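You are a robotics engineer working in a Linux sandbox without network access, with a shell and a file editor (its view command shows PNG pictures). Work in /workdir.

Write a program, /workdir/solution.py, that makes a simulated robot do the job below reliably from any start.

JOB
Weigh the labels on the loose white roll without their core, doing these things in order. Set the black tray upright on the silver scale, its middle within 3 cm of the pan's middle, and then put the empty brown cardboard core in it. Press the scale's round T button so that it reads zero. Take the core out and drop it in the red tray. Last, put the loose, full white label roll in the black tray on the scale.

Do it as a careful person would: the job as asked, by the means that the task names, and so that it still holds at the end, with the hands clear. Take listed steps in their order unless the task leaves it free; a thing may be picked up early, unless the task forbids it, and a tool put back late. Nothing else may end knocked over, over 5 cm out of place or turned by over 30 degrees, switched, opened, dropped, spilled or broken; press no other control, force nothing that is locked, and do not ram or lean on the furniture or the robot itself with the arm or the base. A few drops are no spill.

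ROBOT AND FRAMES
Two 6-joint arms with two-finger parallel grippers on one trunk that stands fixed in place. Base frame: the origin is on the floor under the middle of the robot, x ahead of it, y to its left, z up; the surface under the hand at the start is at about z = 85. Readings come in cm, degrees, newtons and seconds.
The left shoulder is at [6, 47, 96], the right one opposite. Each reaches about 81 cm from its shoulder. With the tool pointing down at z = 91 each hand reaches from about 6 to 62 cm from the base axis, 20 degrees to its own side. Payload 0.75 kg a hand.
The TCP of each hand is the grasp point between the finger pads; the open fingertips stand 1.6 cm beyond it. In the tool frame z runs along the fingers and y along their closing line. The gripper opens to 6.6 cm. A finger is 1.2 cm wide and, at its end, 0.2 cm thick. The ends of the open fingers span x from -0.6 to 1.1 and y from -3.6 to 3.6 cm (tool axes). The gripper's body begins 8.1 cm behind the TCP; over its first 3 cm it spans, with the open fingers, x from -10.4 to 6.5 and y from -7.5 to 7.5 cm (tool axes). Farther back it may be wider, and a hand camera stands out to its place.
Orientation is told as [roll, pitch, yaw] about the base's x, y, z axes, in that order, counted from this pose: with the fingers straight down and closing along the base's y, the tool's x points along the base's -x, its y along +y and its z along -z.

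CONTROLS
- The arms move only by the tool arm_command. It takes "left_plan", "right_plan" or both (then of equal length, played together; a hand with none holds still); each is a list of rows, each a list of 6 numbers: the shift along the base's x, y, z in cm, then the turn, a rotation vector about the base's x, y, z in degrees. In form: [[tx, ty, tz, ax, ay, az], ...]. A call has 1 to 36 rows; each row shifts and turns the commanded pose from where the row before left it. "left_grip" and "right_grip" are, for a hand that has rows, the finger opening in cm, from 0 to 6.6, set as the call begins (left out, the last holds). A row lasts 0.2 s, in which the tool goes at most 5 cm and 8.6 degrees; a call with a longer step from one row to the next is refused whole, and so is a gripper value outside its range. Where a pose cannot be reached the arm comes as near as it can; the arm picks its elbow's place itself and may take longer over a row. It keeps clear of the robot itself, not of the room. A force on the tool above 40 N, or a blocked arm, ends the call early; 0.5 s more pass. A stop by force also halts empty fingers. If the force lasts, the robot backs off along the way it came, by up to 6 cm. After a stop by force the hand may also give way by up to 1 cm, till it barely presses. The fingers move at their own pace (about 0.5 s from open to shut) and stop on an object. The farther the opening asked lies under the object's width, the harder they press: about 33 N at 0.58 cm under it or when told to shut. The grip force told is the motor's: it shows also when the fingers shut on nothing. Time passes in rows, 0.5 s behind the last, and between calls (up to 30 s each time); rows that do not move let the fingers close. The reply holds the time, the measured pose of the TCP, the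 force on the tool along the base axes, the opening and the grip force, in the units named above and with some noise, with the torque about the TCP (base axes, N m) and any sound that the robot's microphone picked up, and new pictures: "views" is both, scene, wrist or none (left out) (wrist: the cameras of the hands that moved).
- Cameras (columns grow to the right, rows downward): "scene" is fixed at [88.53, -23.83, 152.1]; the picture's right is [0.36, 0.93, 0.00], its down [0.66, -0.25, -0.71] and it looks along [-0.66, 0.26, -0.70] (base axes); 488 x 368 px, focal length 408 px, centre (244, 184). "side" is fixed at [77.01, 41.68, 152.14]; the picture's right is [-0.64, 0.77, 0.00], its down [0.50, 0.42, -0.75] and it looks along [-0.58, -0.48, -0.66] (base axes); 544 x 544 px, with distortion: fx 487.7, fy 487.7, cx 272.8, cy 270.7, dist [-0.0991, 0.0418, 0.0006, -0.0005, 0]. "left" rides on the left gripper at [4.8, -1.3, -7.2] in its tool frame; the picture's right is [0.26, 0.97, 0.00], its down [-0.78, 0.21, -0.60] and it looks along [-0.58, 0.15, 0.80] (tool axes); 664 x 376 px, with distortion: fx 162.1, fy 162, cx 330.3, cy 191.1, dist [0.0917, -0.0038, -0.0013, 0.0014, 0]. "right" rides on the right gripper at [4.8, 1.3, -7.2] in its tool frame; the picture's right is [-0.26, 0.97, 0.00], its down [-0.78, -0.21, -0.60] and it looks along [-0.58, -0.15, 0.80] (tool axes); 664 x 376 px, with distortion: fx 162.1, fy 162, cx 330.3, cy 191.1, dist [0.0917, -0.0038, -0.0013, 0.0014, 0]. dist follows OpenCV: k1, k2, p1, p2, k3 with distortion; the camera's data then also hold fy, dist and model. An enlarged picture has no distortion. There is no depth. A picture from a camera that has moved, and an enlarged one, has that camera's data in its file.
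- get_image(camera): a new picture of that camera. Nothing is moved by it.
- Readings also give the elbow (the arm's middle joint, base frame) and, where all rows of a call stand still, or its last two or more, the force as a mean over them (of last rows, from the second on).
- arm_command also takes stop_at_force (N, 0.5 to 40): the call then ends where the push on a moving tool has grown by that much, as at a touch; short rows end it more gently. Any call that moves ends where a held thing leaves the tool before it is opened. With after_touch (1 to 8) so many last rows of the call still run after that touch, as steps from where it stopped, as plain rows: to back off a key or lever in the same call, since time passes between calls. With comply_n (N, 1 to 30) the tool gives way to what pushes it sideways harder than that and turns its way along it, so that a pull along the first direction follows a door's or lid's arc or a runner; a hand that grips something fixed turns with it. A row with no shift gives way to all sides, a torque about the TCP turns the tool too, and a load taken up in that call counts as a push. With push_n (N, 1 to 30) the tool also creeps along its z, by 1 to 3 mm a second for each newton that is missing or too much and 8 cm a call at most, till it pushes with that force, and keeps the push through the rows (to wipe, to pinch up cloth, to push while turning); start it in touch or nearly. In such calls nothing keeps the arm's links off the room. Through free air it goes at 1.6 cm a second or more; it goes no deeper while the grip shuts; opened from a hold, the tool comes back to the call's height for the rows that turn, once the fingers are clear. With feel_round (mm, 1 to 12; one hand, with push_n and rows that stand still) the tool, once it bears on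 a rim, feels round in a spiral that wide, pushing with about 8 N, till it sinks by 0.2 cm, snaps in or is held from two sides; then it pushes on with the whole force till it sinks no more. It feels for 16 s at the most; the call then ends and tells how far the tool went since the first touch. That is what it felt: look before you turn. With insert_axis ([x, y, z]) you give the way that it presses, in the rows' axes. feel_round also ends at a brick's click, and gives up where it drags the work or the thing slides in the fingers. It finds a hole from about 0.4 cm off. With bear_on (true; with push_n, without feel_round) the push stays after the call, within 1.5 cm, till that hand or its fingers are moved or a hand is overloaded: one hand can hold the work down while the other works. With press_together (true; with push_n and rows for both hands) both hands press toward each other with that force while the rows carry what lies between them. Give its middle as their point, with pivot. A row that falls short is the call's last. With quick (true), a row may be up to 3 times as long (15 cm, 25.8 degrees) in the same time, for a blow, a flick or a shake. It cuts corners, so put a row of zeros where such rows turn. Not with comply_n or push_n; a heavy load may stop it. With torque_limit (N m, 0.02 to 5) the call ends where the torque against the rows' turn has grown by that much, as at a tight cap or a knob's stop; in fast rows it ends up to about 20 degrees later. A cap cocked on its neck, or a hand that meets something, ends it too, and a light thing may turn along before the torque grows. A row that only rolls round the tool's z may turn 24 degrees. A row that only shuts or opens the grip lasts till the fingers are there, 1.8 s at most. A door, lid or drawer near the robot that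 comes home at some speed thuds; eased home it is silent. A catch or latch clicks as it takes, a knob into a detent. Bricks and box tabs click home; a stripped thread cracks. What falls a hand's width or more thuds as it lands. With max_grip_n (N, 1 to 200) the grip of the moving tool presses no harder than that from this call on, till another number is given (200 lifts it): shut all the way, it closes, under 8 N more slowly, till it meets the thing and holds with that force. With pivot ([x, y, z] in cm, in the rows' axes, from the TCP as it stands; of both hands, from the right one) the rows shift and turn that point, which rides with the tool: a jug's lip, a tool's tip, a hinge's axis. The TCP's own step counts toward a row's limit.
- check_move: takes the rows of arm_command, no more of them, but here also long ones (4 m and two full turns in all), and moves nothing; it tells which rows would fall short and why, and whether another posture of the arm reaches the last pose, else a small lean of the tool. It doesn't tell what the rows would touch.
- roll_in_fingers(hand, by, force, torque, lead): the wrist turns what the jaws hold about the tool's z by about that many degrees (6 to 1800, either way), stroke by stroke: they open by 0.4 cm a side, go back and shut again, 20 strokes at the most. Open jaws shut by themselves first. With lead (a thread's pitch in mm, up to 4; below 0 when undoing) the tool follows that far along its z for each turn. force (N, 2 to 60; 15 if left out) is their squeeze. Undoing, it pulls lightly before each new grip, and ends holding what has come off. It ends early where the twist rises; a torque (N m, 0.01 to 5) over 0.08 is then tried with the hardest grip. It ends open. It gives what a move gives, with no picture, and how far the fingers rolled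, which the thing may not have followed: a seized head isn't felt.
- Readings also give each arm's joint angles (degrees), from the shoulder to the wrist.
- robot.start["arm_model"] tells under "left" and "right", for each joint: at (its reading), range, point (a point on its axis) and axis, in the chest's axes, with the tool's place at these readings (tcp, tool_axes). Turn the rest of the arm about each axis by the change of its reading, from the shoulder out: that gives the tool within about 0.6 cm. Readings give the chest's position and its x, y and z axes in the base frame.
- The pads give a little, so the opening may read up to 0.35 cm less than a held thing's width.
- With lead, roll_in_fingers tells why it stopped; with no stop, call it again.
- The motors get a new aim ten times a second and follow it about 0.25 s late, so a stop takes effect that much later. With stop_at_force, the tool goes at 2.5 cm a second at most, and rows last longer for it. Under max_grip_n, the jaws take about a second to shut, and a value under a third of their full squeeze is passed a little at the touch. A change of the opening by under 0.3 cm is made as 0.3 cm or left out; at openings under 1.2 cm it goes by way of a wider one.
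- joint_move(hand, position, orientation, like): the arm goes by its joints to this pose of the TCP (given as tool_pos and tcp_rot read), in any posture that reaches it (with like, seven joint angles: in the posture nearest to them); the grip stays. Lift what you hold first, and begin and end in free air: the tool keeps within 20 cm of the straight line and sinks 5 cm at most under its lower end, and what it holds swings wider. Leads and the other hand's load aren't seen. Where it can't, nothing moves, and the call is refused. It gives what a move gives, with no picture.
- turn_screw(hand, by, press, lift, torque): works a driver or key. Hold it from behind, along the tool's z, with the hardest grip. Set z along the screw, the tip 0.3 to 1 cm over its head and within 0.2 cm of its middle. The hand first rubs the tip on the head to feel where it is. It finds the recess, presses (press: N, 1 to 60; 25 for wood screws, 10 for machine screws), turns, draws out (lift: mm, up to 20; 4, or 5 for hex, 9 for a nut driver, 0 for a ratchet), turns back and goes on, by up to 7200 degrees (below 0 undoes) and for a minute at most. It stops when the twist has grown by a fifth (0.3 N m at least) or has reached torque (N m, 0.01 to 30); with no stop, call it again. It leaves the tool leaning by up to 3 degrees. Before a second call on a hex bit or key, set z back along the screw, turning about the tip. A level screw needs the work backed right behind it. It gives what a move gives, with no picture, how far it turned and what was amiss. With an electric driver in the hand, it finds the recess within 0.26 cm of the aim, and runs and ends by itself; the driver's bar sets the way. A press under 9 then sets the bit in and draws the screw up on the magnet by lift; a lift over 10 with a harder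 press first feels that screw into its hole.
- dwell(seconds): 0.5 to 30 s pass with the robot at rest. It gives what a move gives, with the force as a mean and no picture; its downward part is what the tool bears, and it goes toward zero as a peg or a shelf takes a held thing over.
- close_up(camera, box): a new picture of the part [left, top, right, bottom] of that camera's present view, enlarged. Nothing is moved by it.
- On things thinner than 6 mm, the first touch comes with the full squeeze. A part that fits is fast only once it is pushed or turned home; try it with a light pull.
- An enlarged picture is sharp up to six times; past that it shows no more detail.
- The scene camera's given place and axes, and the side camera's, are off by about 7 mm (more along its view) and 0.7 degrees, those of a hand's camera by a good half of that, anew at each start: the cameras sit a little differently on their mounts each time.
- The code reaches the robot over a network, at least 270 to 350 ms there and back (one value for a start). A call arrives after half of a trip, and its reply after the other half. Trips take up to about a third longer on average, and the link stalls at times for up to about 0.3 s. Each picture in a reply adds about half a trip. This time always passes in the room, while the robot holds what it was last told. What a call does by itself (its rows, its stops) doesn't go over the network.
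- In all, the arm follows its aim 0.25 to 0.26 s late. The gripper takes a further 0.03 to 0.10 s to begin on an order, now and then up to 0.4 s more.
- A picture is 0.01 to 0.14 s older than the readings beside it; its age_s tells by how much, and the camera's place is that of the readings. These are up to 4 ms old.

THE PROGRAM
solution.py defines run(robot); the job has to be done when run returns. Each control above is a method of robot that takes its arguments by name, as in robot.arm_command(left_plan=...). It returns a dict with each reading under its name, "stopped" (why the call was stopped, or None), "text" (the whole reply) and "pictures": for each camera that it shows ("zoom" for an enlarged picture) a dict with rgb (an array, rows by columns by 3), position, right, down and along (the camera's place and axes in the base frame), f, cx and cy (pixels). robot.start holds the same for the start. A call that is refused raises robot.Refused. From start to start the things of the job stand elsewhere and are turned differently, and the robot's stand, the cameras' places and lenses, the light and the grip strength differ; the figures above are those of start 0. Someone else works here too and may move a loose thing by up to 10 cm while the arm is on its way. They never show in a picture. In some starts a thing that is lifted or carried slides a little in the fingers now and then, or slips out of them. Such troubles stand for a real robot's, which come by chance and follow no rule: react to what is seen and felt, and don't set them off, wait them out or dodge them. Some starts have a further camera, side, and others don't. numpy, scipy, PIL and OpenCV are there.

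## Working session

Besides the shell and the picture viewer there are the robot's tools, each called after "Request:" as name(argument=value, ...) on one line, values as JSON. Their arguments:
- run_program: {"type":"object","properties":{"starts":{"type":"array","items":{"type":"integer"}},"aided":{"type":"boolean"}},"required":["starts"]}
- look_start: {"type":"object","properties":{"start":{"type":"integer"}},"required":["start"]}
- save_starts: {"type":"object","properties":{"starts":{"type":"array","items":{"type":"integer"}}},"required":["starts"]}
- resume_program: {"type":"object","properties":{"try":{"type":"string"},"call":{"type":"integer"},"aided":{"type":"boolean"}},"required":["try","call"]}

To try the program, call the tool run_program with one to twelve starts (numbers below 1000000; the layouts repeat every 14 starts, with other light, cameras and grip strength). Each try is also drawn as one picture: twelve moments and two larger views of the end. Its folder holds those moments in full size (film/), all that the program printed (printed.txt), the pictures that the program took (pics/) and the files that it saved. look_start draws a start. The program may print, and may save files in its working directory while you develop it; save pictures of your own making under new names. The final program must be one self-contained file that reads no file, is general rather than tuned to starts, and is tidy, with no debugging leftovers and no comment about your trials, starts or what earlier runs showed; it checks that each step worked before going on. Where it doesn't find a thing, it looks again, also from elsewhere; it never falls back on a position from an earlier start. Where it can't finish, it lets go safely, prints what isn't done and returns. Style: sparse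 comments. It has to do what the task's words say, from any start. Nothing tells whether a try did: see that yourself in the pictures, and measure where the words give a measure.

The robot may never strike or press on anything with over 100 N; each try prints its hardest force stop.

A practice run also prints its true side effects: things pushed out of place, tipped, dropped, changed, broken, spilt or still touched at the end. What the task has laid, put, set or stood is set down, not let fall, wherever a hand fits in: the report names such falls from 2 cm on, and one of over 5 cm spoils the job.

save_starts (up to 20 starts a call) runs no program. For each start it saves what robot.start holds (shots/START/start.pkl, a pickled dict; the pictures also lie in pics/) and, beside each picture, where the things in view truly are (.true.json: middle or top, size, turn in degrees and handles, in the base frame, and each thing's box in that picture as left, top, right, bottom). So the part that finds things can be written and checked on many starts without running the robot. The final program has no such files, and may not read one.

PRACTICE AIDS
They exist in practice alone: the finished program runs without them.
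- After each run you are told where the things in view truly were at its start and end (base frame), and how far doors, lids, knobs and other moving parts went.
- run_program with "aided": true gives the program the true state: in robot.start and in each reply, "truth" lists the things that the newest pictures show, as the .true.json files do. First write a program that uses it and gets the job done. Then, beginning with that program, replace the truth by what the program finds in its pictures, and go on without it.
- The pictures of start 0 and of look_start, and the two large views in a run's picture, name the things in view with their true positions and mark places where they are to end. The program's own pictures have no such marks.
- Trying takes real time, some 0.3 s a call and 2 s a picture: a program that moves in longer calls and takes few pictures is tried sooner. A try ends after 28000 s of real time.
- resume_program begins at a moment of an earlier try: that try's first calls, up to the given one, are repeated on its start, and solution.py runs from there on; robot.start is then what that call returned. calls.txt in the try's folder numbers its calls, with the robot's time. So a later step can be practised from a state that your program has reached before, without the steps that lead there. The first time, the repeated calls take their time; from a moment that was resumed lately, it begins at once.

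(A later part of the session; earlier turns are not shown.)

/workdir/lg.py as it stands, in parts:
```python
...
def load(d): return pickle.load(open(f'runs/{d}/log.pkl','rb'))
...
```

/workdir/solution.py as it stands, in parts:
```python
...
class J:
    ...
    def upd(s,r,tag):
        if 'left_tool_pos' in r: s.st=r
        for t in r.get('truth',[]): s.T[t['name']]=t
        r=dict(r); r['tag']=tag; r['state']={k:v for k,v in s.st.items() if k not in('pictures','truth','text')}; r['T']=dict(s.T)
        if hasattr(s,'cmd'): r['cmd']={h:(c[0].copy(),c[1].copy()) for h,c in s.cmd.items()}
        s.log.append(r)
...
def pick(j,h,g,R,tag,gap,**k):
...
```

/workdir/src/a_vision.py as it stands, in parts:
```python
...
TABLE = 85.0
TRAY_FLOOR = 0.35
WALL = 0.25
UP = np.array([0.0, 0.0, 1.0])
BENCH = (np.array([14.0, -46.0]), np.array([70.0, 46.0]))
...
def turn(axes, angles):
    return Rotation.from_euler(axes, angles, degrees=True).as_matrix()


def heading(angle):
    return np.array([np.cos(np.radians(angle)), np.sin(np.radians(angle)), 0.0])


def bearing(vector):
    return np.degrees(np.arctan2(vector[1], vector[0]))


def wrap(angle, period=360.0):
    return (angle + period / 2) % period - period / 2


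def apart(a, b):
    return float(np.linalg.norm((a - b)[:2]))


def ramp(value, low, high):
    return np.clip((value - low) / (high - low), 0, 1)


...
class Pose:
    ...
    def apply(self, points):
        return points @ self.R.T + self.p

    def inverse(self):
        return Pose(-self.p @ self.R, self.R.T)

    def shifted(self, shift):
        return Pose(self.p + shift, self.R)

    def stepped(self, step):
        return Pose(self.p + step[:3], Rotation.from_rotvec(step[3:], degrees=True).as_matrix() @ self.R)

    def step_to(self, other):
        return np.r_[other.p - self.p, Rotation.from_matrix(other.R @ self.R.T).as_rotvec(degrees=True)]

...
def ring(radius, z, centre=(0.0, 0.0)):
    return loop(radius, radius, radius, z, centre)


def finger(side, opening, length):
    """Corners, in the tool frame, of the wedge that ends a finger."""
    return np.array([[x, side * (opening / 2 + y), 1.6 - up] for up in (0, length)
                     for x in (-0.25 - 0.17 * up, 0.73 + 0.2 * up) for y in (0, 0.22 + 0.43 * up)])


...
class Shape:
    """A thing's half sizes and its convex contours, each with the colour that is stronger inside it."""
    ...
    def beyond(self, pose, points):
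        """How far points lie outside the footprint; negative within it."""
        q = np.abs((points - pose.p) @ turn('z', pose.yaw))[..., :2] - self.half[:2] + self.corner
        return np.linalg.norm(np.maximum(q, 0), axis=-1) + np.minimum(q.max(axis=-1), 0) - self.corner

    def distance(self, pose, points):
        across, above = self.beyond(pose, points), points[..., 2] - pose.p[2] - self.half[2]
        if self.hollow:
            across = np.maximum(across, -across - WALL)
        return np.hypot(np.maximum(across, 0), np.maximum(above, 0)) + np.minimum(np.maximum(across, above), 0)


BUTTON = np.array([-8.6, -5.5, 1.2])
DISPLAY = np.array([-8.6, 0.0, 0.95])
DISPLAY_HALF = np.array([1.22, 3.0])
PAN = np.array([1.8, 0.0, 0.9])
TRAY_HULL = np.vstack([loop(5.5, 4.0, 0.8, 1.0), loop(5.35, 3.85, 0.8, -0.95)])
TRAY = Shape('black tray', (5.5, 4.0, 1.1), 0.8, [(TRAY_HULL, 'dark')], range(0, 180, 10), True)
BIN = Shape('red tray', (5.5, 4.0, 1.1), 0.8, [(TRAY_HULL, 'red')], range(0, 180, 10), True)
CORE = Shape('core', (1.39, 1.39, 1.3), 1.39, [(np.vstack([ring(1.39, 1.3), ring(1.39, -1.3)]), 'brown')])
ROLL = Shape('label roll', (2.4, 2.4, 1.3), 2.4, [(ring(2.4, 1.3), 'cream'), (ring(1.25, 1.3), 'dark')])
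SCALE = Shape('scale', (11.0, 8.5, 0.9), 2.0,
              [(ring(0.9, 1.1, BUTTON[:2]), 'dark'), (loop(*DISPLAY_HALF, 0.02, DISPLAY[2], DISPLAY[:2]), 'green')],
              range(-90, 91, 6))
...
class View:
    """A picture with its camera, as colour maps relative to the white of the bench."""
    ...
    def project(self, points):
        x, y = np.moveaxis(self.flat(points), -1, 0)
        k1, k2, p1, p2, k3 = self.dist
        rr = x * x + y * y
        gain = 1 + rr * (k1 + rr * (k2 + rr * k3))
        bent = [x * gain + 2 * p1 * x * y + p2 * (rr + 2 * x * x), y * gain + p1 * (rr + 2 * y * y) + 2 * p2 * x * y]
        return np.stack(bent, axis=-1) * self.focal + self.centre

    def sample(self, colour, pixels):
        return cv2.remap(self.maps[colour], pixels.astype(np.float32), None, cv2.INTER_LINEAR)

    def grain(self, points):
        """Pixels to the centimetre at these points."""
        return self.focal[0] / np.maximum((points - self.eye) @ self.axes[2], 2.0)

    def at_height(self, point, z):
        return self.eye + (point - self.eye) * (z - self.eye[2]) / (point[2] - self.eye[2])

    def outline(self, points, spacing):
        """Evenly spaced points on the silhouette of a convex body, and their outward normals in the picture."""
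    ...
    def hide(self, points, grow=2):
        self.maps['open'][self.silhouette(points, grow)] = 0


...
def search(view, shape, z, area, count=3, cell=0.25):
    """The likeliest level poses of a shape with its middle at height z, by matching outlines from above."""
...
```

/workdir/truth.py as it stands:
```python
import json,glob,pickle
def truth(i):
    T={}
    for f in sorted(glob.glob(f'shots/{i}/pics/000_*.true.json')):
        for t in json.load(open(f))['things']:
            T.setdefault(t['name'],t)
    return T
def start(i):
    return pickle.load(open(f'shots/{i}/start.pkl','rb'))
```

```bash
cd /workdir && df -h . | tail -1 && nproc && cat >> src/a_vision.py <<'E'


def shows_zero(view, scale):
    """Whether the scale's display reads zero; None if it cannot be made out."""
    cell = 0.04
    up, along = np.meshgrid(*(np.arange(h - 0.15, 0.15 - h, -cell) for h in DISPLAY_HALF), indexing='ij')
    light = view.sample('light', view.project(scale.apply(DISPLAY + np.dstack([up, along, 0 * up]))))
    ink, paper = np.percentile(light, [3, 70])
    if ink > 0.7 * paper:
        return None
    contours, tree = cv2.findContours((light < (ink + paper) / 2).astype(np.uint8), cv2.RETR_CCOMP,
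                                      cv2.CHAIN_APPROX_SIMPLE)
    boxes = np.array([cv2.boundingRect(contour) for contour in contours]) * cell
    parents = tree[0, :, 3]
    glyphs = sorted(np.flatnonzero((parents < 0) & (boxes[:, 3] > 0.9)), key=lambda k: boxes[k, 0])
    if len(glyphs) < 2:
        return None
    width, height = boxes[glyphs[0], 2:]
    return bool(len(glyphs) == 2 and width < height and np.any(boxes[parents == glyphs[0], 3] > 0.55 * height))
E
cat > src/b_motion.py <<'E'


# Arms

LINK, WRIST = 30.3, 20.0
STILL = np.zeros(6)
DOWN = np.diag([-1.0, 1.0, -1.0])
PINCH = np.array([0.24, 0.0, 0.6])
TIP = np.array([0.5, 0.0, 1.6])
HAND_BODY = np.array([[6.5, y, -8.1] for y in (-3, 0, 3)] + [[2, y, -8.1] for y in (-7.5, 7.5)])


class Trouble(Exception):
    """A step did not go as planned; the hand has to withdraw and look again."""


def aimed(azimuth, lean):
    """Tool axes with the fingers pointing down and, by the lean, forward along the azimuth."""
    return turn('yz', [-lean, azimuth]) @ DOWN


def above(tool, rise):
    """The pose from which the tool comes down to this one, a little behind it."""
    return tool.shifted(rise * (UP - 0.5 * tool.R[:, 2] * [1, 1, 0]))


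class Arm:
    """An arm and its camera. Moves lead the big joints by the play that friction leaves in them."""

    def __init__(self, robot, name):
        self.robot, self.name, self.state = robot, name, robot.start
        self.shoulder = np.add(robot.start['arm_model'][name]['point'][1], robot.start['chest position'])
        self.side = np.sign(self.shoulder[1])
        self.slack = np.zeros(3)
        self.mount, self.white = np.zeros(3), None

    @property
    def pose(self):
        return Pose(np.array(self.state[f'{self.name}_tool_pos']),
                    turn('xyz', self.state[f'{self.name}_tcp_rot']) @ DOWN)

    @property
    def gap(self):
        return self.state[f'{self.name}_finger_gap']

    def posture(self, tool):
        """The waist, shoulder and elbow angles for a tool pose, and the wrist's distance from the shoulder."""
        wrist = tool.p - WRIST * tool.R[:, 2] - self.shoulder
        span = np.linalg.norm(wrist)
        rise, fold = np.degrees([np.arcsin(wrist[2] / span), np.arccos(min(1.0, span / 2 / LINK))])
        return np.array([bearing(wrist), rise + fold, -2 * fold]), span

    def strain(self, tool):
        """A cost that grows toward full stretch, a straight or sharply bent wrist and a hand turned aside."""
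        (waist, upper, elbow), span = self.posture(tool)
        bend = np.degrees(np.arccos(turn('yz', [-upper - elbow, waist])[:, 0] @ tool.R[:, 2]))
        if span > 2 * LINK - 0.5 or bend > 100:
            return np.inf
        azimuth = bearing(tool.R[:, 2])
        excess = [(span - 57) / 1.5, (22 - bend) / 7, (abs(azimuth) - 50) / 30, abs(wrap(azimuth - waist)) / 70]
        return np.sum(np.maximum(excess, 0) ** 2)

    def lead(self, tool):
        (waist, upper, _), _ = self.posture(tool)
        across = heading(waist - 90)
        elbow = self.shoulder + LINK * turn('yz', [-upper, waist])[:, 0]
        twists = [np.r_[np.radians(np.cross(axis, tool.p - point)), axis]
                  for axis, point in ((UP, self.shoulder), (across, self.shoulder), (across, elbow))]
        play = np.array([0.2, 0.3 + 0.044 * apart(tool.p, self.shoulder), 1.1])
        return 0.4 * play * self.slack @ twists

    def send(self, rows, **options):
        for first in range(0, len(rows), 36):
            plan = np.array(rows[first:first + 36]).tolist()
            self.state = self.robot.arm_command(**{f'{self.name}_plan': plan}, **options)
            if self.state['stopped']:
                raise Trouble(self.state['stopped'])

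    def move(self, *stops, pace=2.5):
        """Go straight from stop to stop, at so many centimetres a row."""
        tool, rows = self.pose, []
        for stop in stops:
            step = tool.step_to(stop)
            count = int(max(np.linalg.norm(step[:3]) / pace, np.linalg.norm(step[3:]) / 5)) + 1
            for _ in range(count):
                row, after = step / count - self.lead(tool), tool.stepped(step / count)
                self.slack = np.clip(self.slack + (self.posture(after)[0] - self.posture(tool)[0]) / 0.15, -1, 1)
                tool = after
                row += self.lead(tool)
                parts = int(max(np.linalg.norm(row[:3]) / 4.8, np.linalg.norm(row[3:]) / 8.4)) + 1
                rows += [row / parts] * parts
        self.send(rows)

    def settle(self, tool, tolerance=0.25, pace=1.2):
        """Go to a pose and correct by the readings."""
        before = np.inf
        for _ in range(5):
            miss = self.pose.step_to(tool)
            off = np.linalg.norm(miss[:3])
            if off < tolerance and np.linalg.norm(miss[3:]) < 2:
                return
            if -miss[2] > max(0.8, 0.9 * before):
                break
            before = off
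            self.move(tool, pace=pace)
        if np.linalg.norm(self.pose.p - tool.p) > tolerance + 0.5:
            raise Trouble(f'the {self.name} hand did not get where it was sent')

    def grip(self, opening, force=200):
        self.send([STILL] * (3 if opening else 7), **{f'{self.name}_grip': min(opening, 6.6)}, max_grip_n=force)

    def picture(self):
        self.send([STILL], views='wrist')
        return self.state['pictures'][self.name]

    def view(self):
        view = View(self.picture(), self.white, self.pose.R @ self.mount)
        for side in (-1, 1):
            view.hide(self.pose.apply(finger(side, self.gap, 8)), 3)
        return view

    def calibrate(self):
        """Find how the camera sits on its mount, from the open fingertips in its picture."""
        view, tool = View(self.picture()), self.pose
        tips = Shape('fingertips', (), 0, [(finger(side, self.gap, 2.3), 'dark') for side in (-1, 1)])
        rim, normals = map(np.vstack, zip(*(view.outline(tool.apply(points), 0.25) for points, _ in tips.contours)))
        shifts = np.mgrid[-1.6:1.7:0.2, -1.6:1.7:0.2, -1.8:1.9:0.3].reshape(3, -1).T
        pixels = view.project(rim + shifts[:, None])
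        contrast = np.clip(view.sample('dark', pixels - 2 * normals) - view.sample('dark', pixels + 2 * normals), -1, 1)
        seen, share = fit(view, tips, tool.shifted(shifts[contrast.mean(axis=1).argmax()]), (1, 1, 0.2, 0.2), 0.4)
        self.mount, self.white = (tool.p - seen.p) @ tool.R, view.white
        return share > 0.55

    def park(self):
        self.move(Pose(np.array([24, 33 * self.side, TABLE + 19]), aimed(-20 * self.side, 5)), pace=3.5)
E
cat > src/c_bench.py <<'E'


# Keeping track of the things

LOOKALIKE = {TRAY: BIN, CORE: ROLL}
LEVEL = (2, 0.05, 0.3, 10)
FREE = (2, 0.8, 5, 10)


def level(shape, pose):
    return Pose(pose.p, turn('z', pose.yaw if len(shape.yaws) > 1 else 0))


class Bench:
    """Where the things are, as the first fixed camera sees them; a hand reaches them at that place plus offset."""

    def __init__(self, robot, arms):
        self.robot, self.arms = robot, arms
        self.things, self.views, self.shifts = {}, {}, {}
        self.offset = np.zeros(3)
        self.cameras = [camera for camera in ('scene', 'side') if camera in robot.start['pictures']]

    def view(self, camera):
        if camera not in self.views:
            picture = self.robot.get_image(camera=camera)['pictures'][camera]
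            self.views[camera] = View(picture, shift=self.shifts.get(camera, 0.0))
        return self.views[camera]

    def zoom(self, camera, points):
        view = self.view(camera)
        pixels = view.project(points)
        margin = 2.5 * view.grain(points).mean()
        low, high = (np.clip(p, 0, view.size).astype(int) for p in (pixels.min(0) - margin, pixels.max(0) + margin))
        if np.any(high - low < 12):
            return view
        reply = self.robot.close_up(camera=camera, box=np.r_[low, high].tolist())
        return View(reply['pictures']['zoom'], view.white, self.shifts.get(camera, 0.0))

    def register(self):
        """Correct the fixed cameras' places by the red tray: its size gives their height, its place ties them."""
        for camera in self.cameras:
            view, height = self.view(camera), TABLE + BIN.half[2]
            for _, guess in search(view, BIN, height, BENCH, 1):
                seen, share = fit(self.zoom(camera, guess.apply(TRAY_HULL)), BIN, guess, (5, 5, 0.5, 10))
                if share > 0.6:
                    self.things.setdefault(BIN, level(BIN, Pose(view.at_height(seen.p, height), seen.R)))
                    self.shifts[camera] = self.things[BIN].p - seen.p

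    def floors(self, shape):
        """What a thing may stand on, from the top down, with the height of that surface."""
        bases = {CORE: (TRAY, SCALE, BIN), ROLL: (TRAY, SCALE, BIN), TRAY: (SCALE,)}.get(shape, ())
        return [(base, self.things[base].p[2] + (TRAY_FLOOR - base.half[2] if base.hollow else base.half[2]))
                for base in bases if base in self.things]

    def floor(self, shape, point):
        return next((z for base, z in self.floors(shape) if base.beyond(self.things[base], point) < 0), TABLE)

    def rest(self, view, shape, pose):
        """Slide a sighting along its line of sight till it stands on something."""
        for z in [z for _, z in self.floors(shape)] + [TABLE]:
            point = view.at_height(pose.p, z + shape.half[2])
            if self.floor(shape, point) >= z:
                break
        return level(shape, Pose(point, pose.R))

    def candidates(self, view, shape):
        other = self.things.get(LOOKALIKE.get(shape))
        for score, guess in search(view, shape, TABLE + shape.half[2], BENCH, 4):
            guess = self.rest(view, shape, guess)
            if score > 0.3 and (other is None or apart(guess.p, other.p) > 1.2 * shape.half[0]):
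                yield guess

    def sightings(self, shape):
        """Fits in the fixed cameras: where the thing was, then wherever else it may be."""
        for camera in self.cameras:
            view = self.view(camera)
            if shape in self.things:
                yield (view, *fit(view, shape, self.things[shape], LEVEL, 0.5))
            for guess in self.candidates(view, shape):
                near = self.zoom(camera, guess.apply(np.vstack([points for points, _ in shape.contours])))
                yield (view, *fit(near, shape, guess, LEVEL))

    def find(self, shape, enough=0.72):
        """Update a thing's place from the fixed cameras; returns the share of it that was seen."""
        best, found = 0.45, None
        for view, pose, share in self.sightings(shape):
            if share > best:
                best, found = share, self.rest(view, shape, pose)
            if best > enough:
                break
        if found:
            self.things[shape] = found
        return found is not None

    def hunt(self, shape):
        """Look for a thing with the hands' cameras, from several places."""
        for arm in self.arms:
            for x, y in ((30, 24), (38, 22), (34, 6), (40, 8)):
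                arm.move(Pose(np.array([x, y * arm.side, TABLE + 19]), aimed(-10 * arm.side, 10)))
                view = arm.view()
                view.eye = view.eye - self.offset
                for guess in self.candidates(view, shape):
                    pose, share = fit(view, shape, guess, (3, 1.5, 5, 10), 1.0)
                    if share > 0.7:
                        self.things[shape] = self.rest(view, shape, pose)
                        arm.park()
                        return True
            arm.park()
        return False

    def survey(self, *shapes):
        self.views.clear()
        for shape in shapes:
            if not (self.find(shape) or self.hunt(shape)):
                raise Trouble(f'the {shape.name} was not found')

    def confirm(self, shape):
        """Make sure that nobody has moved a thing since the last look."""
        before = self.things[shape]
        self.views.clear()
        self.find(shape, 0.55)
        if apart(self.things[shape].p, before.p) > 1.5:
            raise Trouble(f'the {shape.name} has moved')

    def spot(self, view, shape, expected, doubt):
        """A thing's pose in a hand's picture, or None unless it lies within doubt of where it is expected."""
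        pose, share = fit(view, shape, expected, FREE, 0.8)
        if share < 0.75:
            area = (expected.p[:2] - doubt - 12, expected.p[:2] + doubt + 12)
            for _, guess in search(view, shape, expected.p[2], area):
                guess = Pose(guess.p, turn('z', wrap(guess.yaw - expected.yaw, 180)) @ expected.R)
                if apart(guess.p, expected.p) < doubt + 1:
                    pose, share = max((pose, share), fit(view, shape, guess, FREE, 1.0), key=lambda found: found[1])
        return pose if share > 0.5 and apart(pose.p, expected.p) < doubt else None

    def holds(self, container, shape):
        return container.beyond(self.things[container], self.things[shape].p) < -0.6 * shape.half[0]

    def crowding(self, points, but=None):
        """A cost for points that come near the known things."""
        gaps = [shape.distance(pose, points).min() for shape, pose in self.things.items() if shape is not but]
        return np.sum(np.maximum(1.3 - np.array(gaps), 0) ** 2) * 4

    def headroom(self, shape, point):
        """The height at which a carried thing's middle safely passes this point."""
        radius = np.hypot(*np.subtract(shape.half[:2], shape.corner)) + shape.corner
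        tops = [pose.p[2] + other.half[2] - 0.5 * max(0, other.beyond(pose, point) - radius - 1.5)
                for other, pose in self.things.items() if other is not shape]
        return max(TABLE + 1, *tops) + 2 + shape.half[2]

    def display(self):
        """What the fixed cameras make of the display: zero, not zero or None."""
        self.views.clear()
        for camera in self.cameras:
            scale = self.things[SCALE]
            near = self.zoom(camera, scale.apply(np.vstack([points for points, _ in SCALE.contours])))
            zero = shows_zero(near, fit(near, SCALE, scale, LEVEL, 1.0)[0])
            if zero is not None:
                return zero
        return None
E
cat > src/d_job.py <<'E'


# The job

# The width between the pads, the opening on the way in, and the squeeze in newtons.
GRIPS = {TRAY: (WALL, 3.0, 200), CORE: (2.78, 4.5, 10), ROLL: (4.8, 6.6, 20)}
PINCH_HEIGHT = 1.85
PORCH = np.array([-13.0, 0.0, 0.0])


def grasps(shape):
    """Tool poses in a thing's frame, with their cost: trays are pinched by a wall, round things across."""
    for lean in (21, 28, 35, 42, 48):
        for azimuth in range(0, 360, 90) if shape.hollow else range(-90, 91, 15):
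            for side in (-1, 1) if shape.hollow else (0,):
                axes = aimed(azimuth, lean)
                pinch = side * heading(azimuth + 90) * np.subtract(shape.half, WALL / 2)
                pinch[2] = PINCH_HEIGHT - shape.half[2]
                long_wall = shape.hollow and azimuth % 180 == 0
                yield Pose(pinch - axes @ PINCH, axes), ((lean - 21) / 18) ** 2 + 1.5 * long_wall


def hand_points(opening):
    return np.vstack([finger(side, opening, length) for side in (-1, 1) for length in (1.2, 2.4)] + [HAND_BODY])


def holding(arm, shape):
    width = GRIPS[shape][0]
    return 0.75 * width - 0.1 < arm.gap < width + 1.1


class Job:
    def __init__(self, robot):
        self.arms = [Arm(robot, name) for name in ('right', 'left')]
        self.bench = Bench(robot, self.arms)
        self.tared = False
        self.load = None

    def prepare(self):
        for arm in self.arms:
            arm.park()
            for x, y, azimuth in ((30, 38, 30), (30, 20, 0), (28, 10, -20)):
                if arm.calibrate():
                    break
                arm.move(Pose(np.array([x, y * arm.side, TABLE + 17]), aimed(azimuth * arm.side, 0)))
            arm.park()
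        self.bench.register()

    def plan(self, shape, goal):
        """The arm, the grasp and the turn on the way that suit both ends best."""
        thing, offset = self.bench.things[shape], self.bench.offset
        width, opening, _ = GRIPS[shape]
        taking, leaving = hand_points(opening), hand_points(width + 1)
        lift = UP * (self.bench.headroom(shape, goal) - goal[2])
        best, choice = np.inf, None
        for arm in self.arms:
            for grasp, cost in grasps(shape):
                tool = thing @ grasp
                cost += arm.strain(tool.shifted(offset + 2 * UP)) + apart(tool.p, arm.shoulder) / 20
                if cost >= best:
                    continue
                cost += self.bench.crowding(tool.apply(taking), shape)
                for azimuth in range(-80, 81, 10):
                    twist = azimuth - bearing(tool.R[:, 2])
                    end = Pose(goal, turn('z', twist) @ thing.R) @ grasp
                    total = cost + arm.strain(end.shifted(offset + lift)) + (twist / 90) ** 2
                    if total < best:
                        total += self.bench.crowding(end.apply(leaving), shape)
                    if total < best:
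                        best, choice = total, (arm, grasp, twist)
        if choice is None:
            raise Trouble(f'no hand can bring the {shape.name} to its place')
        return choice

    def home_in(self, arm, shape, tool, rises):
        """Bring the tool down, stage by stage, to a pose in a thing's frame; returns the thing as last seen."""
        seen, doubt = self.bench.things[shape].shifted(self.bench.offset), 5.0
        arm.move(above(seen @ tool, 8))
        self.bench.confirm(shape)
        for rise in rises:
            seen = self.bench.spot(arm.view(), shape, seen, doubt)
            if seen is None:
                raise Trouble(f'the {shape.name} is not where it was expected')
            if shape is not TRAY:
                seen = level(shape, seen)
            doubt = 2.0
            arm.settle(above(seen @ tool, rise), 0.25 + 0.05 * rise)
        self.bench.offset = seen.p - self.bench.things[shape].p
        return seen

    def route(self, shape, start, goal, twist):
        """Low over the other things, and on or off the scale by its front, where nothing stands."""
        scale, stops = self.bench.things[SCALE], [start.p, goal]
        if SCALE.beyond(scale, start.p) * SCALE.beyond(scale, goal) < 0:
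            stops.insert(1, scale.apply(PORCH))
        arc = np.cumsum([0] + [apart(a, b) for a, b in zip(stops, stops[1:])])
        for part in np.linspace(0, 1, int(arc[-1] / 2) + 2):
            point = np.array([np.interp(part * arc[-1], arc, c) for c in np.transpose(stops)])
            point[2] = self.bench.headroom(shape, point)
            yield Pose(point, turn('z', twist * ramp(part, 0.2, 0.7)) @ start.R)

    def transfer(self, shape, container, place):
        """Move a thing so that its foot is at a place given in the container's frame."""
        bench = self.bench
        place = place + UP * shape.half[2]
        goal = bench.things[container].apply(place)
        self.arm, grasp, twist = self.plan(shape, goal)
        arm = self.arm
        width, opening, force = GRIPS[shape]
        arm.grip(opening)
        seen = self.home_in(arm, shape, grasp, (3.5, 3, 0, 0))
        grasp = seen.inverse() @ arm.pose
        arm.grip(0, force)
        self.load = (shape, grasp)
        self.check_hold()

        start = (seen if seen.tilt < 7 else level(shape, seen)).shifted(-bench.offset)
        path = [stop.shifted(bench.offset) @ grasp for stop in self.route(shape, start, goal, twist)]
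        arm.settle(path[0], 0.5)
        self.check_hold()
        arm.move(*path[1:], pace=2.2)
        arm.settle(path[-1], 0.5)
        self.check_hold()

        shift = bench.offset + goal - (path[-1] @ grasp.inverse()).p
        if container.hollow:
            view, expected = arm.view(), bench.things[container].shifted(bench.offset)
            view.hide((arm.pose @ grasp.inverse()).apply(cylinder(shape.half[0], shape.half[2])), 3)
            seen = bench.spot(view, container, expected, 2.0)
            if seen:
                shift[:2] += (level(container, seen).apply(place) - expected.apply(place))[:2]
        tool = path[-1].shifted(shift)
        arm.settle(Pose(np.r_[tool.p[:2], max(tool.p[2] + 1.5, path[-1].p[2] - 1)], tool.R), 0.3)
        self.set_down(tool)

    def check_hold(self):
        shape, _ = self.load
        if not holding(self.arm, shape):
            raise Trouble(f'the {shape.name} is not in the fingers')

    def set_down(self, tool):
        arm, (shape, _) = self.arm, self.load
        tool = tool.shifted(-0.2 * UP)
        arm.move(tool, pace=0.7)
        if arm.pose.p[2] > tool.p[2] + 0.3:
            arm.move(tool, pace=0.5)
        self.load = None
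        arm.grip(arm.gap + (2.0 if shape.hollow else 1.0))

    def withdraw(self):
        """Set down whatever is still held, lift the hand clear and park it."""
        arm = self.arm
        if self.load and holding(arm, self.load[0]):
            shape, grasp = self.load
            foot = (arm.pose @ grasp.inverse()).p - self.bench.offset - UP * shape.half[2]
            self.set_down(arm.pose.shifted(UP * (self.bench.floor(shape, foot) - foot[2])))
        elif self.load:
            self.load = None
            arm.grip(arm.gap + 0.6)
        if arm.pose.p[2] < TABLE + 10:
            clear = arm.pose.shifted(3 * UP)
            arm.settle(clear, 0.8)
            arm.move(above(clear, 5))
        arm.park()

    def tare(self):
        scale = self.bench.things[SCALE]
        tools = [Pose(BUTTON - aimed(azimuth, lean) @ TIP, aimed(azimuth, lean))
                 for azimuth in range(-60, 61, 15) for lean in (15, 20, 28)]
        self.arm, tool = min(((arm, tool) for arm in self.arms for tool in tools),
                             key=lambda pick: pick[0].strain((scale @ pick[1]).shifted(self.bench.offset + 3 * UP))
                             + pick[1].tilt / 15 + self.bench.crowding((scale @ pick[1]).apply(HAND_BODY)))
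        arm = self.arm
        arm.grip(0)
        seen = self.home_in(arm, SCALE, tool, (3, 2, 0.7))
        arm.send([STILL] * 8, push_n=5)
        arm.settle(above(seen @ tool, 3), 0.8)
        self.withdraw()
        self.tared = self.bench.display()

    def free_corner(self):
        """The place, in the red tray's frame, from which the core drops into its emptiest corner."""
        view = self.bench.view(self.bench.cameras[0])
        corners = [np.array([x, y, 0.0]) for x in (-3.4, 3.4) for y in (-1.9, 1.9)]
        best = max(corners, key=lambda corner: view.sample(
            'red', view.project(self.bench.things[BIN].apply(corner + ring(1.3, 0)))[None]).mean())
        return best + UP * 0.7

    def next_step(self):
        """Words for the first step that is not done yet, and the call that does it; None when all are."""
        bench = self.bench
        tray_floor = UP * (TRAY_FLOOR - TRAY.half[2])
        bench.survey(BIN, SCALE, TRAY, ROLL, CORE)
        if apart(bench.things[TRAY].p, bench.things[SCALE].apply(PAN)) > 2.2:
            return 'set the black tray on the scale', lambda: self.transfer(TRAY, SCALE, PAN)
        if not self.tared and not bench.holds(TRAY, CORE):
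            return 'put the core in the black tray', lambda: self.transfer(CORE, TRAY, tray_floor)
        if not self.tared:
            return 'zero the scale', self.tare
        if not bench.holds(BIN, CORE):
            return 'drop the core in the red tray', lambda: self.transfer(CORE, BIN, self.free_corner())
        if not bench.holds(TRAY, ROLL):
            return 'put the label roll in the black tray', lambda: self.transfer(ROLL, TRAY, tray_floor)
        return None


def run(robot):
    job = Job(robot)
    job.prepare()
    for _ in range(10):
        step = job.next_step()
        if step is None:
            print('Done: the roll is weighed without its core.')
            return
        words, action = step
        print('Next:', words)
        try:
            action()
        except Trouble as trouble:
            print('Trouble:', trouble)
        job.withdraw()
E
python3 - <<'E'
s=open('/workdir/src/a_vision.py').read()
s=s.replace("def finger(","def cylinder(radius, half_height):\n    return np.vstack([ring(radius, half_height), ring(radius, -half_height)])\n\n\ndef finger(")
s=s.replace("np.vstack([ring(1.39, 1.3), ring(1.39, -1.3)])","cylinder(1.39, 1.3)")
open('/workdir/src/a_vision.py','w').write(s)
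E
cat > src/z_debug.py <<'E'


# ---- development logger ----
import pickle as _pk, sys as _sys, time as _time, traceback as _tb, os as _os
_LOG, _T, _CL = [], {}, [0.0]
_NAMES = {'black tray': 'weighing tray', 'red tray': 'reject tray', 'core': 'empty label core', 'label roll': 'spare label roll', 'scale': 'parts scale'}
np.set_printoptions(precision=2, suppress=True, linewidth=200)
def _stack():
    f, o = _sys._getframe(2), []
    while f and f.f_code.co_name != '_core_run':
        if f.f_globals is globals() and f.f_code.co_name not in ('send', '<lambda>', 'run', 'call', '<genexpr>'): o.append(f.f_code.co_name)
        f = f.f_back
    return '/'.join(o[::-1])
def _keep(r):
    for t in r.get('truth', []) or []: _T[t['name']] = t
    _CL[0] = r.get('clock', _CL[0])
    d = {k: v for k, v in r.items() if k not in ('pictures', 'truth')}
    d['pictures'] = {c: dict(p, rgb=cv2.imencode('.jpg', p['rgb'], [cv2.IMWRITE_JPEG_QUALITY, 96, cv2.IMWRITE_JPEG_SAMPLING_FACTOR, cv2.IMWRITE_JPEG_SAMPLING_FACTOR_444])[1]) for c, p in (r.get('pictures') or {}).items()}
    d['T'] = {n: _T[n] for n in _NAMES.values() if n in _T}
    return d
class _Proxy:
    def __init__(s, r):
        s._r = r; s.start = r.start; s.Refused = r.Refused; s.n = 0
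        _LOG.append(dict(_keep(r.start), kind='start', tag='start', n=0))
    def __getattr__(s, name):
        def call(**k):
            tag = _stack(); s.n += 1
            r = getattr(s._r, name)(**k)
            for c, p in (r.get('pictures') or {}).items(): p['_id'] = (len(_LOG), c)
            _LOG.append(dict(_keep(r), kind=name, tag=tag, args=k, n=s.n))
            return r
        return call
_vi = View.__init__
def _view_init(self, picture, white=None, shift=0.0):
    _vi(self, picture, white, shift); self._id = picture.get('_id')
View.__init__ = _view_init
_fit = fit
def fit(view, shape, guess, spread, reach=0.8):
    p, s = _fit(view, shape, guess, spread, reach)
    _LOG.append(dict(kind='fit', tag=_stack(), shape=shape.name, guess=(guess.p, guess.R), pose=(p.p, p.R), share=s, pic=view._id, eye=view.eye, white=view.white, spread=spread, reach=reach,
                     open=np.packbits(view.maps['open'] > 0.5), T=_T.get(_NAMES.get(shape.name)), clock=_CL[0]))
    return p, s
_mv = Arm.move
def _move(self, *stops, pace=2.5):
    a, s0 = self.pose, self.slack.copy()
    try: _mv(self, *stops, pace=pace)
    finally: _LOG.append(dict(kind='moved', tag=_stack(), arm=self.name, a=(a.p, a.R), goal=(stops[-1].p, stops[-1].R), b=(self.pose.p, self.pose.R), slack=(s0, self.slack.copy()), pace=pace, clock=_CL[0]))
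Arm.move = _move
_pl = Job.plan
def _plan(self, shape, goal):
    c = _pl(self, shape, goal); t = self.bench.things[shape] @ c[1]
    print('  plan', shape.name, c[0].name, 'az %.0f lean %.0f twist %.0f' % (bearing(t.R[:, 2]), t.tilt, c[2]), 'wall', c[1].p[:2], 'off', self.bench.offset, 't', _CL[0])
    return c
Job.plan = _plan
_core_run = run
def run(robot):
    t0 = _time.process_time()
    try: _core_run(_Proxy(robot))
    except Exception: print(_tb.format_exc()[-1200:])
    finally:
        print('cpu %.0f clock %.0f calls %d' % (_time.process_time() - t0, _CL[0], sum('args' in r for r in _LOG)))
        _pk.dump(_LOG, open('log.pkl', 'wb'))
E
cat > build.sh <<'E'
#!/bin/bash
cd /workdir
cat src/a_vision.py src/b_motion.py src/c_bench.py src/d_job.py > core.py
if [ "$1" = final ]; then cp core.py solution.py; else cat core.py src/z_debug.py > solution.py; fi
python3 -c "import solution" && wc -l solution.py
E
chmod +x build.sh && ./build.sh
cat > tp.py <<'E'
import time
from core import *
from truth import *
np.set_printoptions(precision=2,suppress=True,linewidth=200)
N={BIN:'reject tray',SCALE:'parts scale',TRAY:'weighing tray',ROLL:'spare label roll',CORE:'empty label core'}
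class R: pass
for i in range(14):
    T={}
    for k in (42,28,14,0): T.update(truth(i+k))
    r=R(); r.start=start(i); j=Job(r); b=j.bench
    for sh,n in N.items(): b.things[sh]=Pose(np.array(T[n]['centre']),turn('z',T[n]['yaw'] if sh.hollow else 0))
    out=f'{i:2d}'; t0=time.time()
    for sh,c,pl in((TRAY,SCALE,PAN),(CORE,TRAY,-.75*UP),(CORE,BIN,np.array([3.4,1.9,.7])),(ROLL,TRAY,-.75*UP)):
        g=b.things[c].apply(pl+UP*sh.half[2]); a,gr,tw=j.plan(sh,g); t=b.things[sh]@gr; az=bearing(t.R[:,2])
        c1=b.crowding(t.apply(hand_points(GRIPS[sh][1])),sh)
        b.things[sh]=level(sh,Pose(g,turn('z',tw)@b.things[sh].R)); e=Pose(g,turn('z',tw)@level(sh,Pose(g,turn('z',-tw)@b.things[sh].R)).R)@gr
        out+=f' | {a.name[0]} L{t.tilt:.0f} az{az:4.0f}>{az+tw:4.0f} c{c1:.1f},{b.crowding(e.apply(hand_points(GRIPS[sh][0]+1)),sh):.1f} sp{a.posture(e.shifted(UP*(b.headroom(sh,g)-g[2])))[1]:.1f}'+(f' w{np.abs(gr.p[:2]).max():.0f}' if sh.hollow else '')
    print(out,round(time.time()-t0,1))
E
python3 tp.py
```

```text
/dev/vda        252G  1.8G   80G   3% /
2
901 solution.py
 0 | l L35 az -45> -40 c0.0,1.2 sp57.2 w5 | r L35 az  45>  50 c0.0,1.0 sp57.9 | l L48 az -45> -50 c0.1,3.1 sp57.2 | l L35 az -45> -40 c0.0,0.2 sp57.8 0.4
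 1 | l L21 az -25> -20 c0.0,1.3 sp57.2 w5 | r L28 az  30>  30 c0.0,0.9 sp57.3 | r L28 az  30>  40 c1.2,3.1 sp32.3 | l L28 az -45> -40 c0.0,0.3 sp56.9 0.4
 2 | l L28 az -45> -50 c0.0,1.3 sp56.2 w5 | r L28 az  45>  40 c0.0,0.6 sp56.9 | r L28 az  45>  40 c1.6,3.1 sp32.3 | l L28 az -45> -50 c0.0,0.2 sp56.9 0.5
 3 | l L28 az -54> -50 c0.0,1.3 sp56.3 w5 | r L28 az  30>  40 c0.0,0.6 sp56.9 | r L28 az  45>  40 c1.6,3.1 sp32.3 | l L28 az -60> -50 c0.0,0.2 sp56.9 0.5
 4 | l L21 az  21> -20 c0.0,1.3 sp57.2 w5 | l L28 az -60> -40 c0.0,0.2 sp56.9 | r L28 az  30>  40 c1.2,3.1 sp32.3 | l L28 az -45> -40 c0.0,0.3 sp56.9 0.5
 5 | l L28 az -46> -50 c0.0,1.3 sp56.2 w5 | r L28 az  45>  40 c0.0,0.6 sp56.9 | r L28 az  45>  40 c1.6,3.1 sp32.3 | l L28 az -60> -50 c0.0,0.2 sp56.8 0.5
 6 | l L42 az  56> -20 c0.0,1.1 sp57.7 w5 | r L28 az  30>  20 c0.0,0.6 sp57.7 | r L28 az  15>  40 c0.7,3.1 sp32.2 | r L28 az  45>  20 c0.0,1.3 sp57.7 0.4
 7 | l L28 az -79> -50 c0.0,1.3 sp56.2 w5 | r L28 az  30>  40 c0.0,0.6 sp56.9 | r L28 az  45>  40 c1.6,3.1 sp32.3 | l L28 az -45> -50 c0.0,0.2 sp56.8 0.5
 8 | l L28 az -53> -50 c0.0,1.3 sp56.3 w5 | r L28 az  30>  40 c0.0,0.6 sp56.9 | r L28 az  45>  40 c1.6,3.1 sp32.3 | l L28 az -45> -50 c0.0,0.2 sp56.9 0.4
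 9 | l L21 az   0> -20 c0.0,1.3 sp57.2 w5 | r L28 az  45>  50 c0.0,1.1 sp56.9 | r L28 az  30>  40 c1.2,3.1 sp32.3 | l L28 az -45> -40 c0.0,0.3 sp56.9 0.2
10 | l L21 az -45> -50 c0.0,1.3 sp55.0 w5 | l L35 az -45> -40 c0.1,0.2 sp51.0 | l L28 az -45> -50 c0.2,3.3 sp57.1 | l L21 az -45> -40 c0.0,0.2 sp56.0 0.3
11 | l L21 az -16> -20 c0.0,1.3 sp57.2 w5 | r L28 az  60>  60 c0.1,0.9 sp57.1 | r L28 az  30>  40 c1.2,3.1 sp32.3 | l L28 az -45> -40 c0.0,0.3 sp56.9 0.4
12 | l L28 az -44> -40 c0.0,1.3 sp56.5 w4 | r L48 az  60>  50 c0.0,0.1 sp57.2 | r L48 az  45>  30 c0.1,2.8 sp33.1 | l L35 az -15>   0 c0.0,2.7 sp57.8 0.5
13 | l L28 az -47> -50 c0.0,1.3 sp55.8 w5 | r L48 az  60>  40 c0.0,1.8 sp57.3 | l L35 az -45> -50 c0.2,3.5 sp56.5 | l L28 az -45> -50 c0.0,0.2 sp57.1 0.4
```

Request:
run_program(starts=[1], aided=true)

```text
start 1: the program ran to its end; ended at 287 s after 225 calls; force stops 0; side effects: none; picture: runs/008_start1/film.png
truly, at the start (base frame, cm): weighing tray middle [31.1, 21.0, 86.1], turned -115.0 degrees; parts scale pan top [49.8, 0.0, 86.8], turned -90.0 degrees; empty label core middle [43.2, -20.7, 86.3], turned -16.0 degrees; parts scale tare button middle [39.4, -5.5, 86.9], slid to -0.0 (shut 0.0, open 0.2); reject tray middle [29.0, -14.0, 86.1], turned -90.0 degrees; spare label roll middle [23.6, 0.7, 86.3], turned 70.0 degrees; 1000 microfarad 16 volt radial capacitor middle [29.0, -14.0, 86.0], turned 8.0 degrees; 1000 microfarad 16 volt radial capacitor middle [29.0, -16.6, 86.0], turned 16.0 degrees; 1000 microfarad 16 volt radial capacitor middle [29.0, -11.4, 86.0], turned 0.0 degrees; tester cover middle [51.4, -17.8, 92.0], turned to -0.0 degrees (shut 0.0, open 100.0); tester start key middle [50.8, -26.5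, 90.2], slid to -0.0 (shut 0.0, open 0.2); parts scale middle [48.0, 0.0, 85.9], turned -90.0 degrees; tester switch middle [50.5, -31.3, 90.8], slid to 0.0 (shut 0.0, open 1.4); printer switch middle [53.3, 16.7, 91.3], slid to 0.0 (shut 0.0, open 1.4); tester dial middle [56.8, -27.5, 90.9], turned to 0.0 degrees (shut 0.0, open 120.0); capacitor tester middle [56.0, -24.0, 90.0], turned -90.0 degrees
truly, at the end (base frame, cm): weighing tray middle [49.8, 0.2, 87.9], turned -110.0 degrees; parts scale pan top [49.8, 0.0, 86.8], turned -90.0 degrees; empty label core middle [30.7, -16.7, 87.2], turned -1.0 degrees; parts scale tare button middle [39.4, -5.5, 86.9], slid to -0.0 (shut 0.0, open 0.2); reject tray middle [29.0, -14.0, 86.1], turned -90.0 degrees; spare label roll middle [23.6, 0.7, 86.3], turned 70.0 degrees; 1000 microfarad 16 volt radial capacitor middle [28.9, -16.3, 86.0], turned 16.0 degrees; 1000 microfarad 16 volt radial capacitor middle [29.0, -14.0, 86.0], turned 8.0 degrees; 1000 microfarad 16 volt radial capacitor middle [29.0, -11.4, 86.0], turned 0.0 degrees; tester switch middle [50.5, -31.3, 90.8], slid to 0.0 (shut 0.0, open 1.4); tester start key middle [50.8, -26.5, 90.2], slid to -0.0 (shut 0.0, open 0.2); tester cover middle [51.4, -17.8, 92.0], turned to -0.0 degrees (shut 0.0, open 100.0); print key middle [53.1, 23.5, 90.7], slid to -0.0 (shut 0.0, open 0.2); tester dial middle [56.8, -27.5, 90.9], turned to 0.0 degrees (shut 0.0, open 120.0); printer switch middle [53.3, 16.7, 91.3], slid to 0.0 (shut 0.0, open 1.4); capacitor tester middle [56.0, -24.0, 90.0], turned -90.0 degrees
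truly, parts that move: parts scale tare button slides from 0 (shut) to 2 (open) mm: -0 at the start, -0 to 2 on the way, -0 at the end; tester cover turns from 0 (shut) to 100 (open) degrees: -0 at the start, -0 to -0 on the way, -0 at the end; tester start key slides from 0 (shut) to 2 (open) mm: -0 at the start, -0 to -0 on the way, -0 at the end; tester switch slides from 0 (shut) to 14 (open) mm: 0 at the start, 0 to 0 on the way, 0 at the end; printer switch slides from 0 (shut) to 14 (open) mm: 0 at the start, 0 to 0 on the way, 0 at the end; tester dial turns from 0 (shut) to 120 (open) degrees: 0 at the start, 0 to 0 on the way, 0 at the end; print key slides from 0 (shut) to 2 (open) mm: -0 at the start, -0 to -0 on the way, -0 at the end; printer lid turns from 0 (shut) to 100 (open) degrees: -0 at the start, -0 to -0 on the way, -0 at the end
Next: set the black tray on the scale
  plan black tray left az -25 lean 21 twist 5 wall [ 5.38 -0.01] off [0. 0. 0.] t 9.2
Next: put the core in the black tray
  plan core right az 45 lean 28 twist 5 wall [-0.05 -0.05] off [ 0.44  0.92 -0.28] t 53.5
Next: zero the scale
Next: drop the core in the red tray
  plan core right az 30 lean 28 twist 10 wall [-0.06 -0.03] off [ 0.53 -0.   -0.59] t 125.5
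Next: drop the core in the red tray
  plan core right az 45 lean 21 twist 5 wall [0.01 0.01] off [ 0.83 -0.46 -0.19] t 167.7
Trouble: the core has moved
Next: drop the core in the red tray
  plan core right az 45 lean 21 twist 5 wall [0.01 0.01] off [ 0.83 -0.46 -0.19] t 187.2
Trouble: the core is not where it was expected
Next: drop the core in the red tray
  plan core right az 30 lean 21 twist 20 wall [0.01 0.  ] off [ 0.83 -0.46 -0.19] t 208.6
Trouble: the core has moved
Next: drop the core in the red tray
  plan core right az 45 lean 21 twist 5 wall [0.01 0.01] off [ 0.83 -0.46 -0.19] t 228.1
Trouble: the core has moved
Next: drop the core in the red tray
  plan core right az 45 lean 21 twist 5 wall [0.01 0.01] off [ 0.83 -0.46 -0.19] t 247.1
Trouble: the core is not where it was expected
Next: drop the core in the red tray
  plan core right az 45 lean 21 twist 5 wall [0.01 0.01] off [ 0.83 -0.46 -0.19] t 268.4
Trouble: the core has moved
cpu 19 clock 287 calls 225
```

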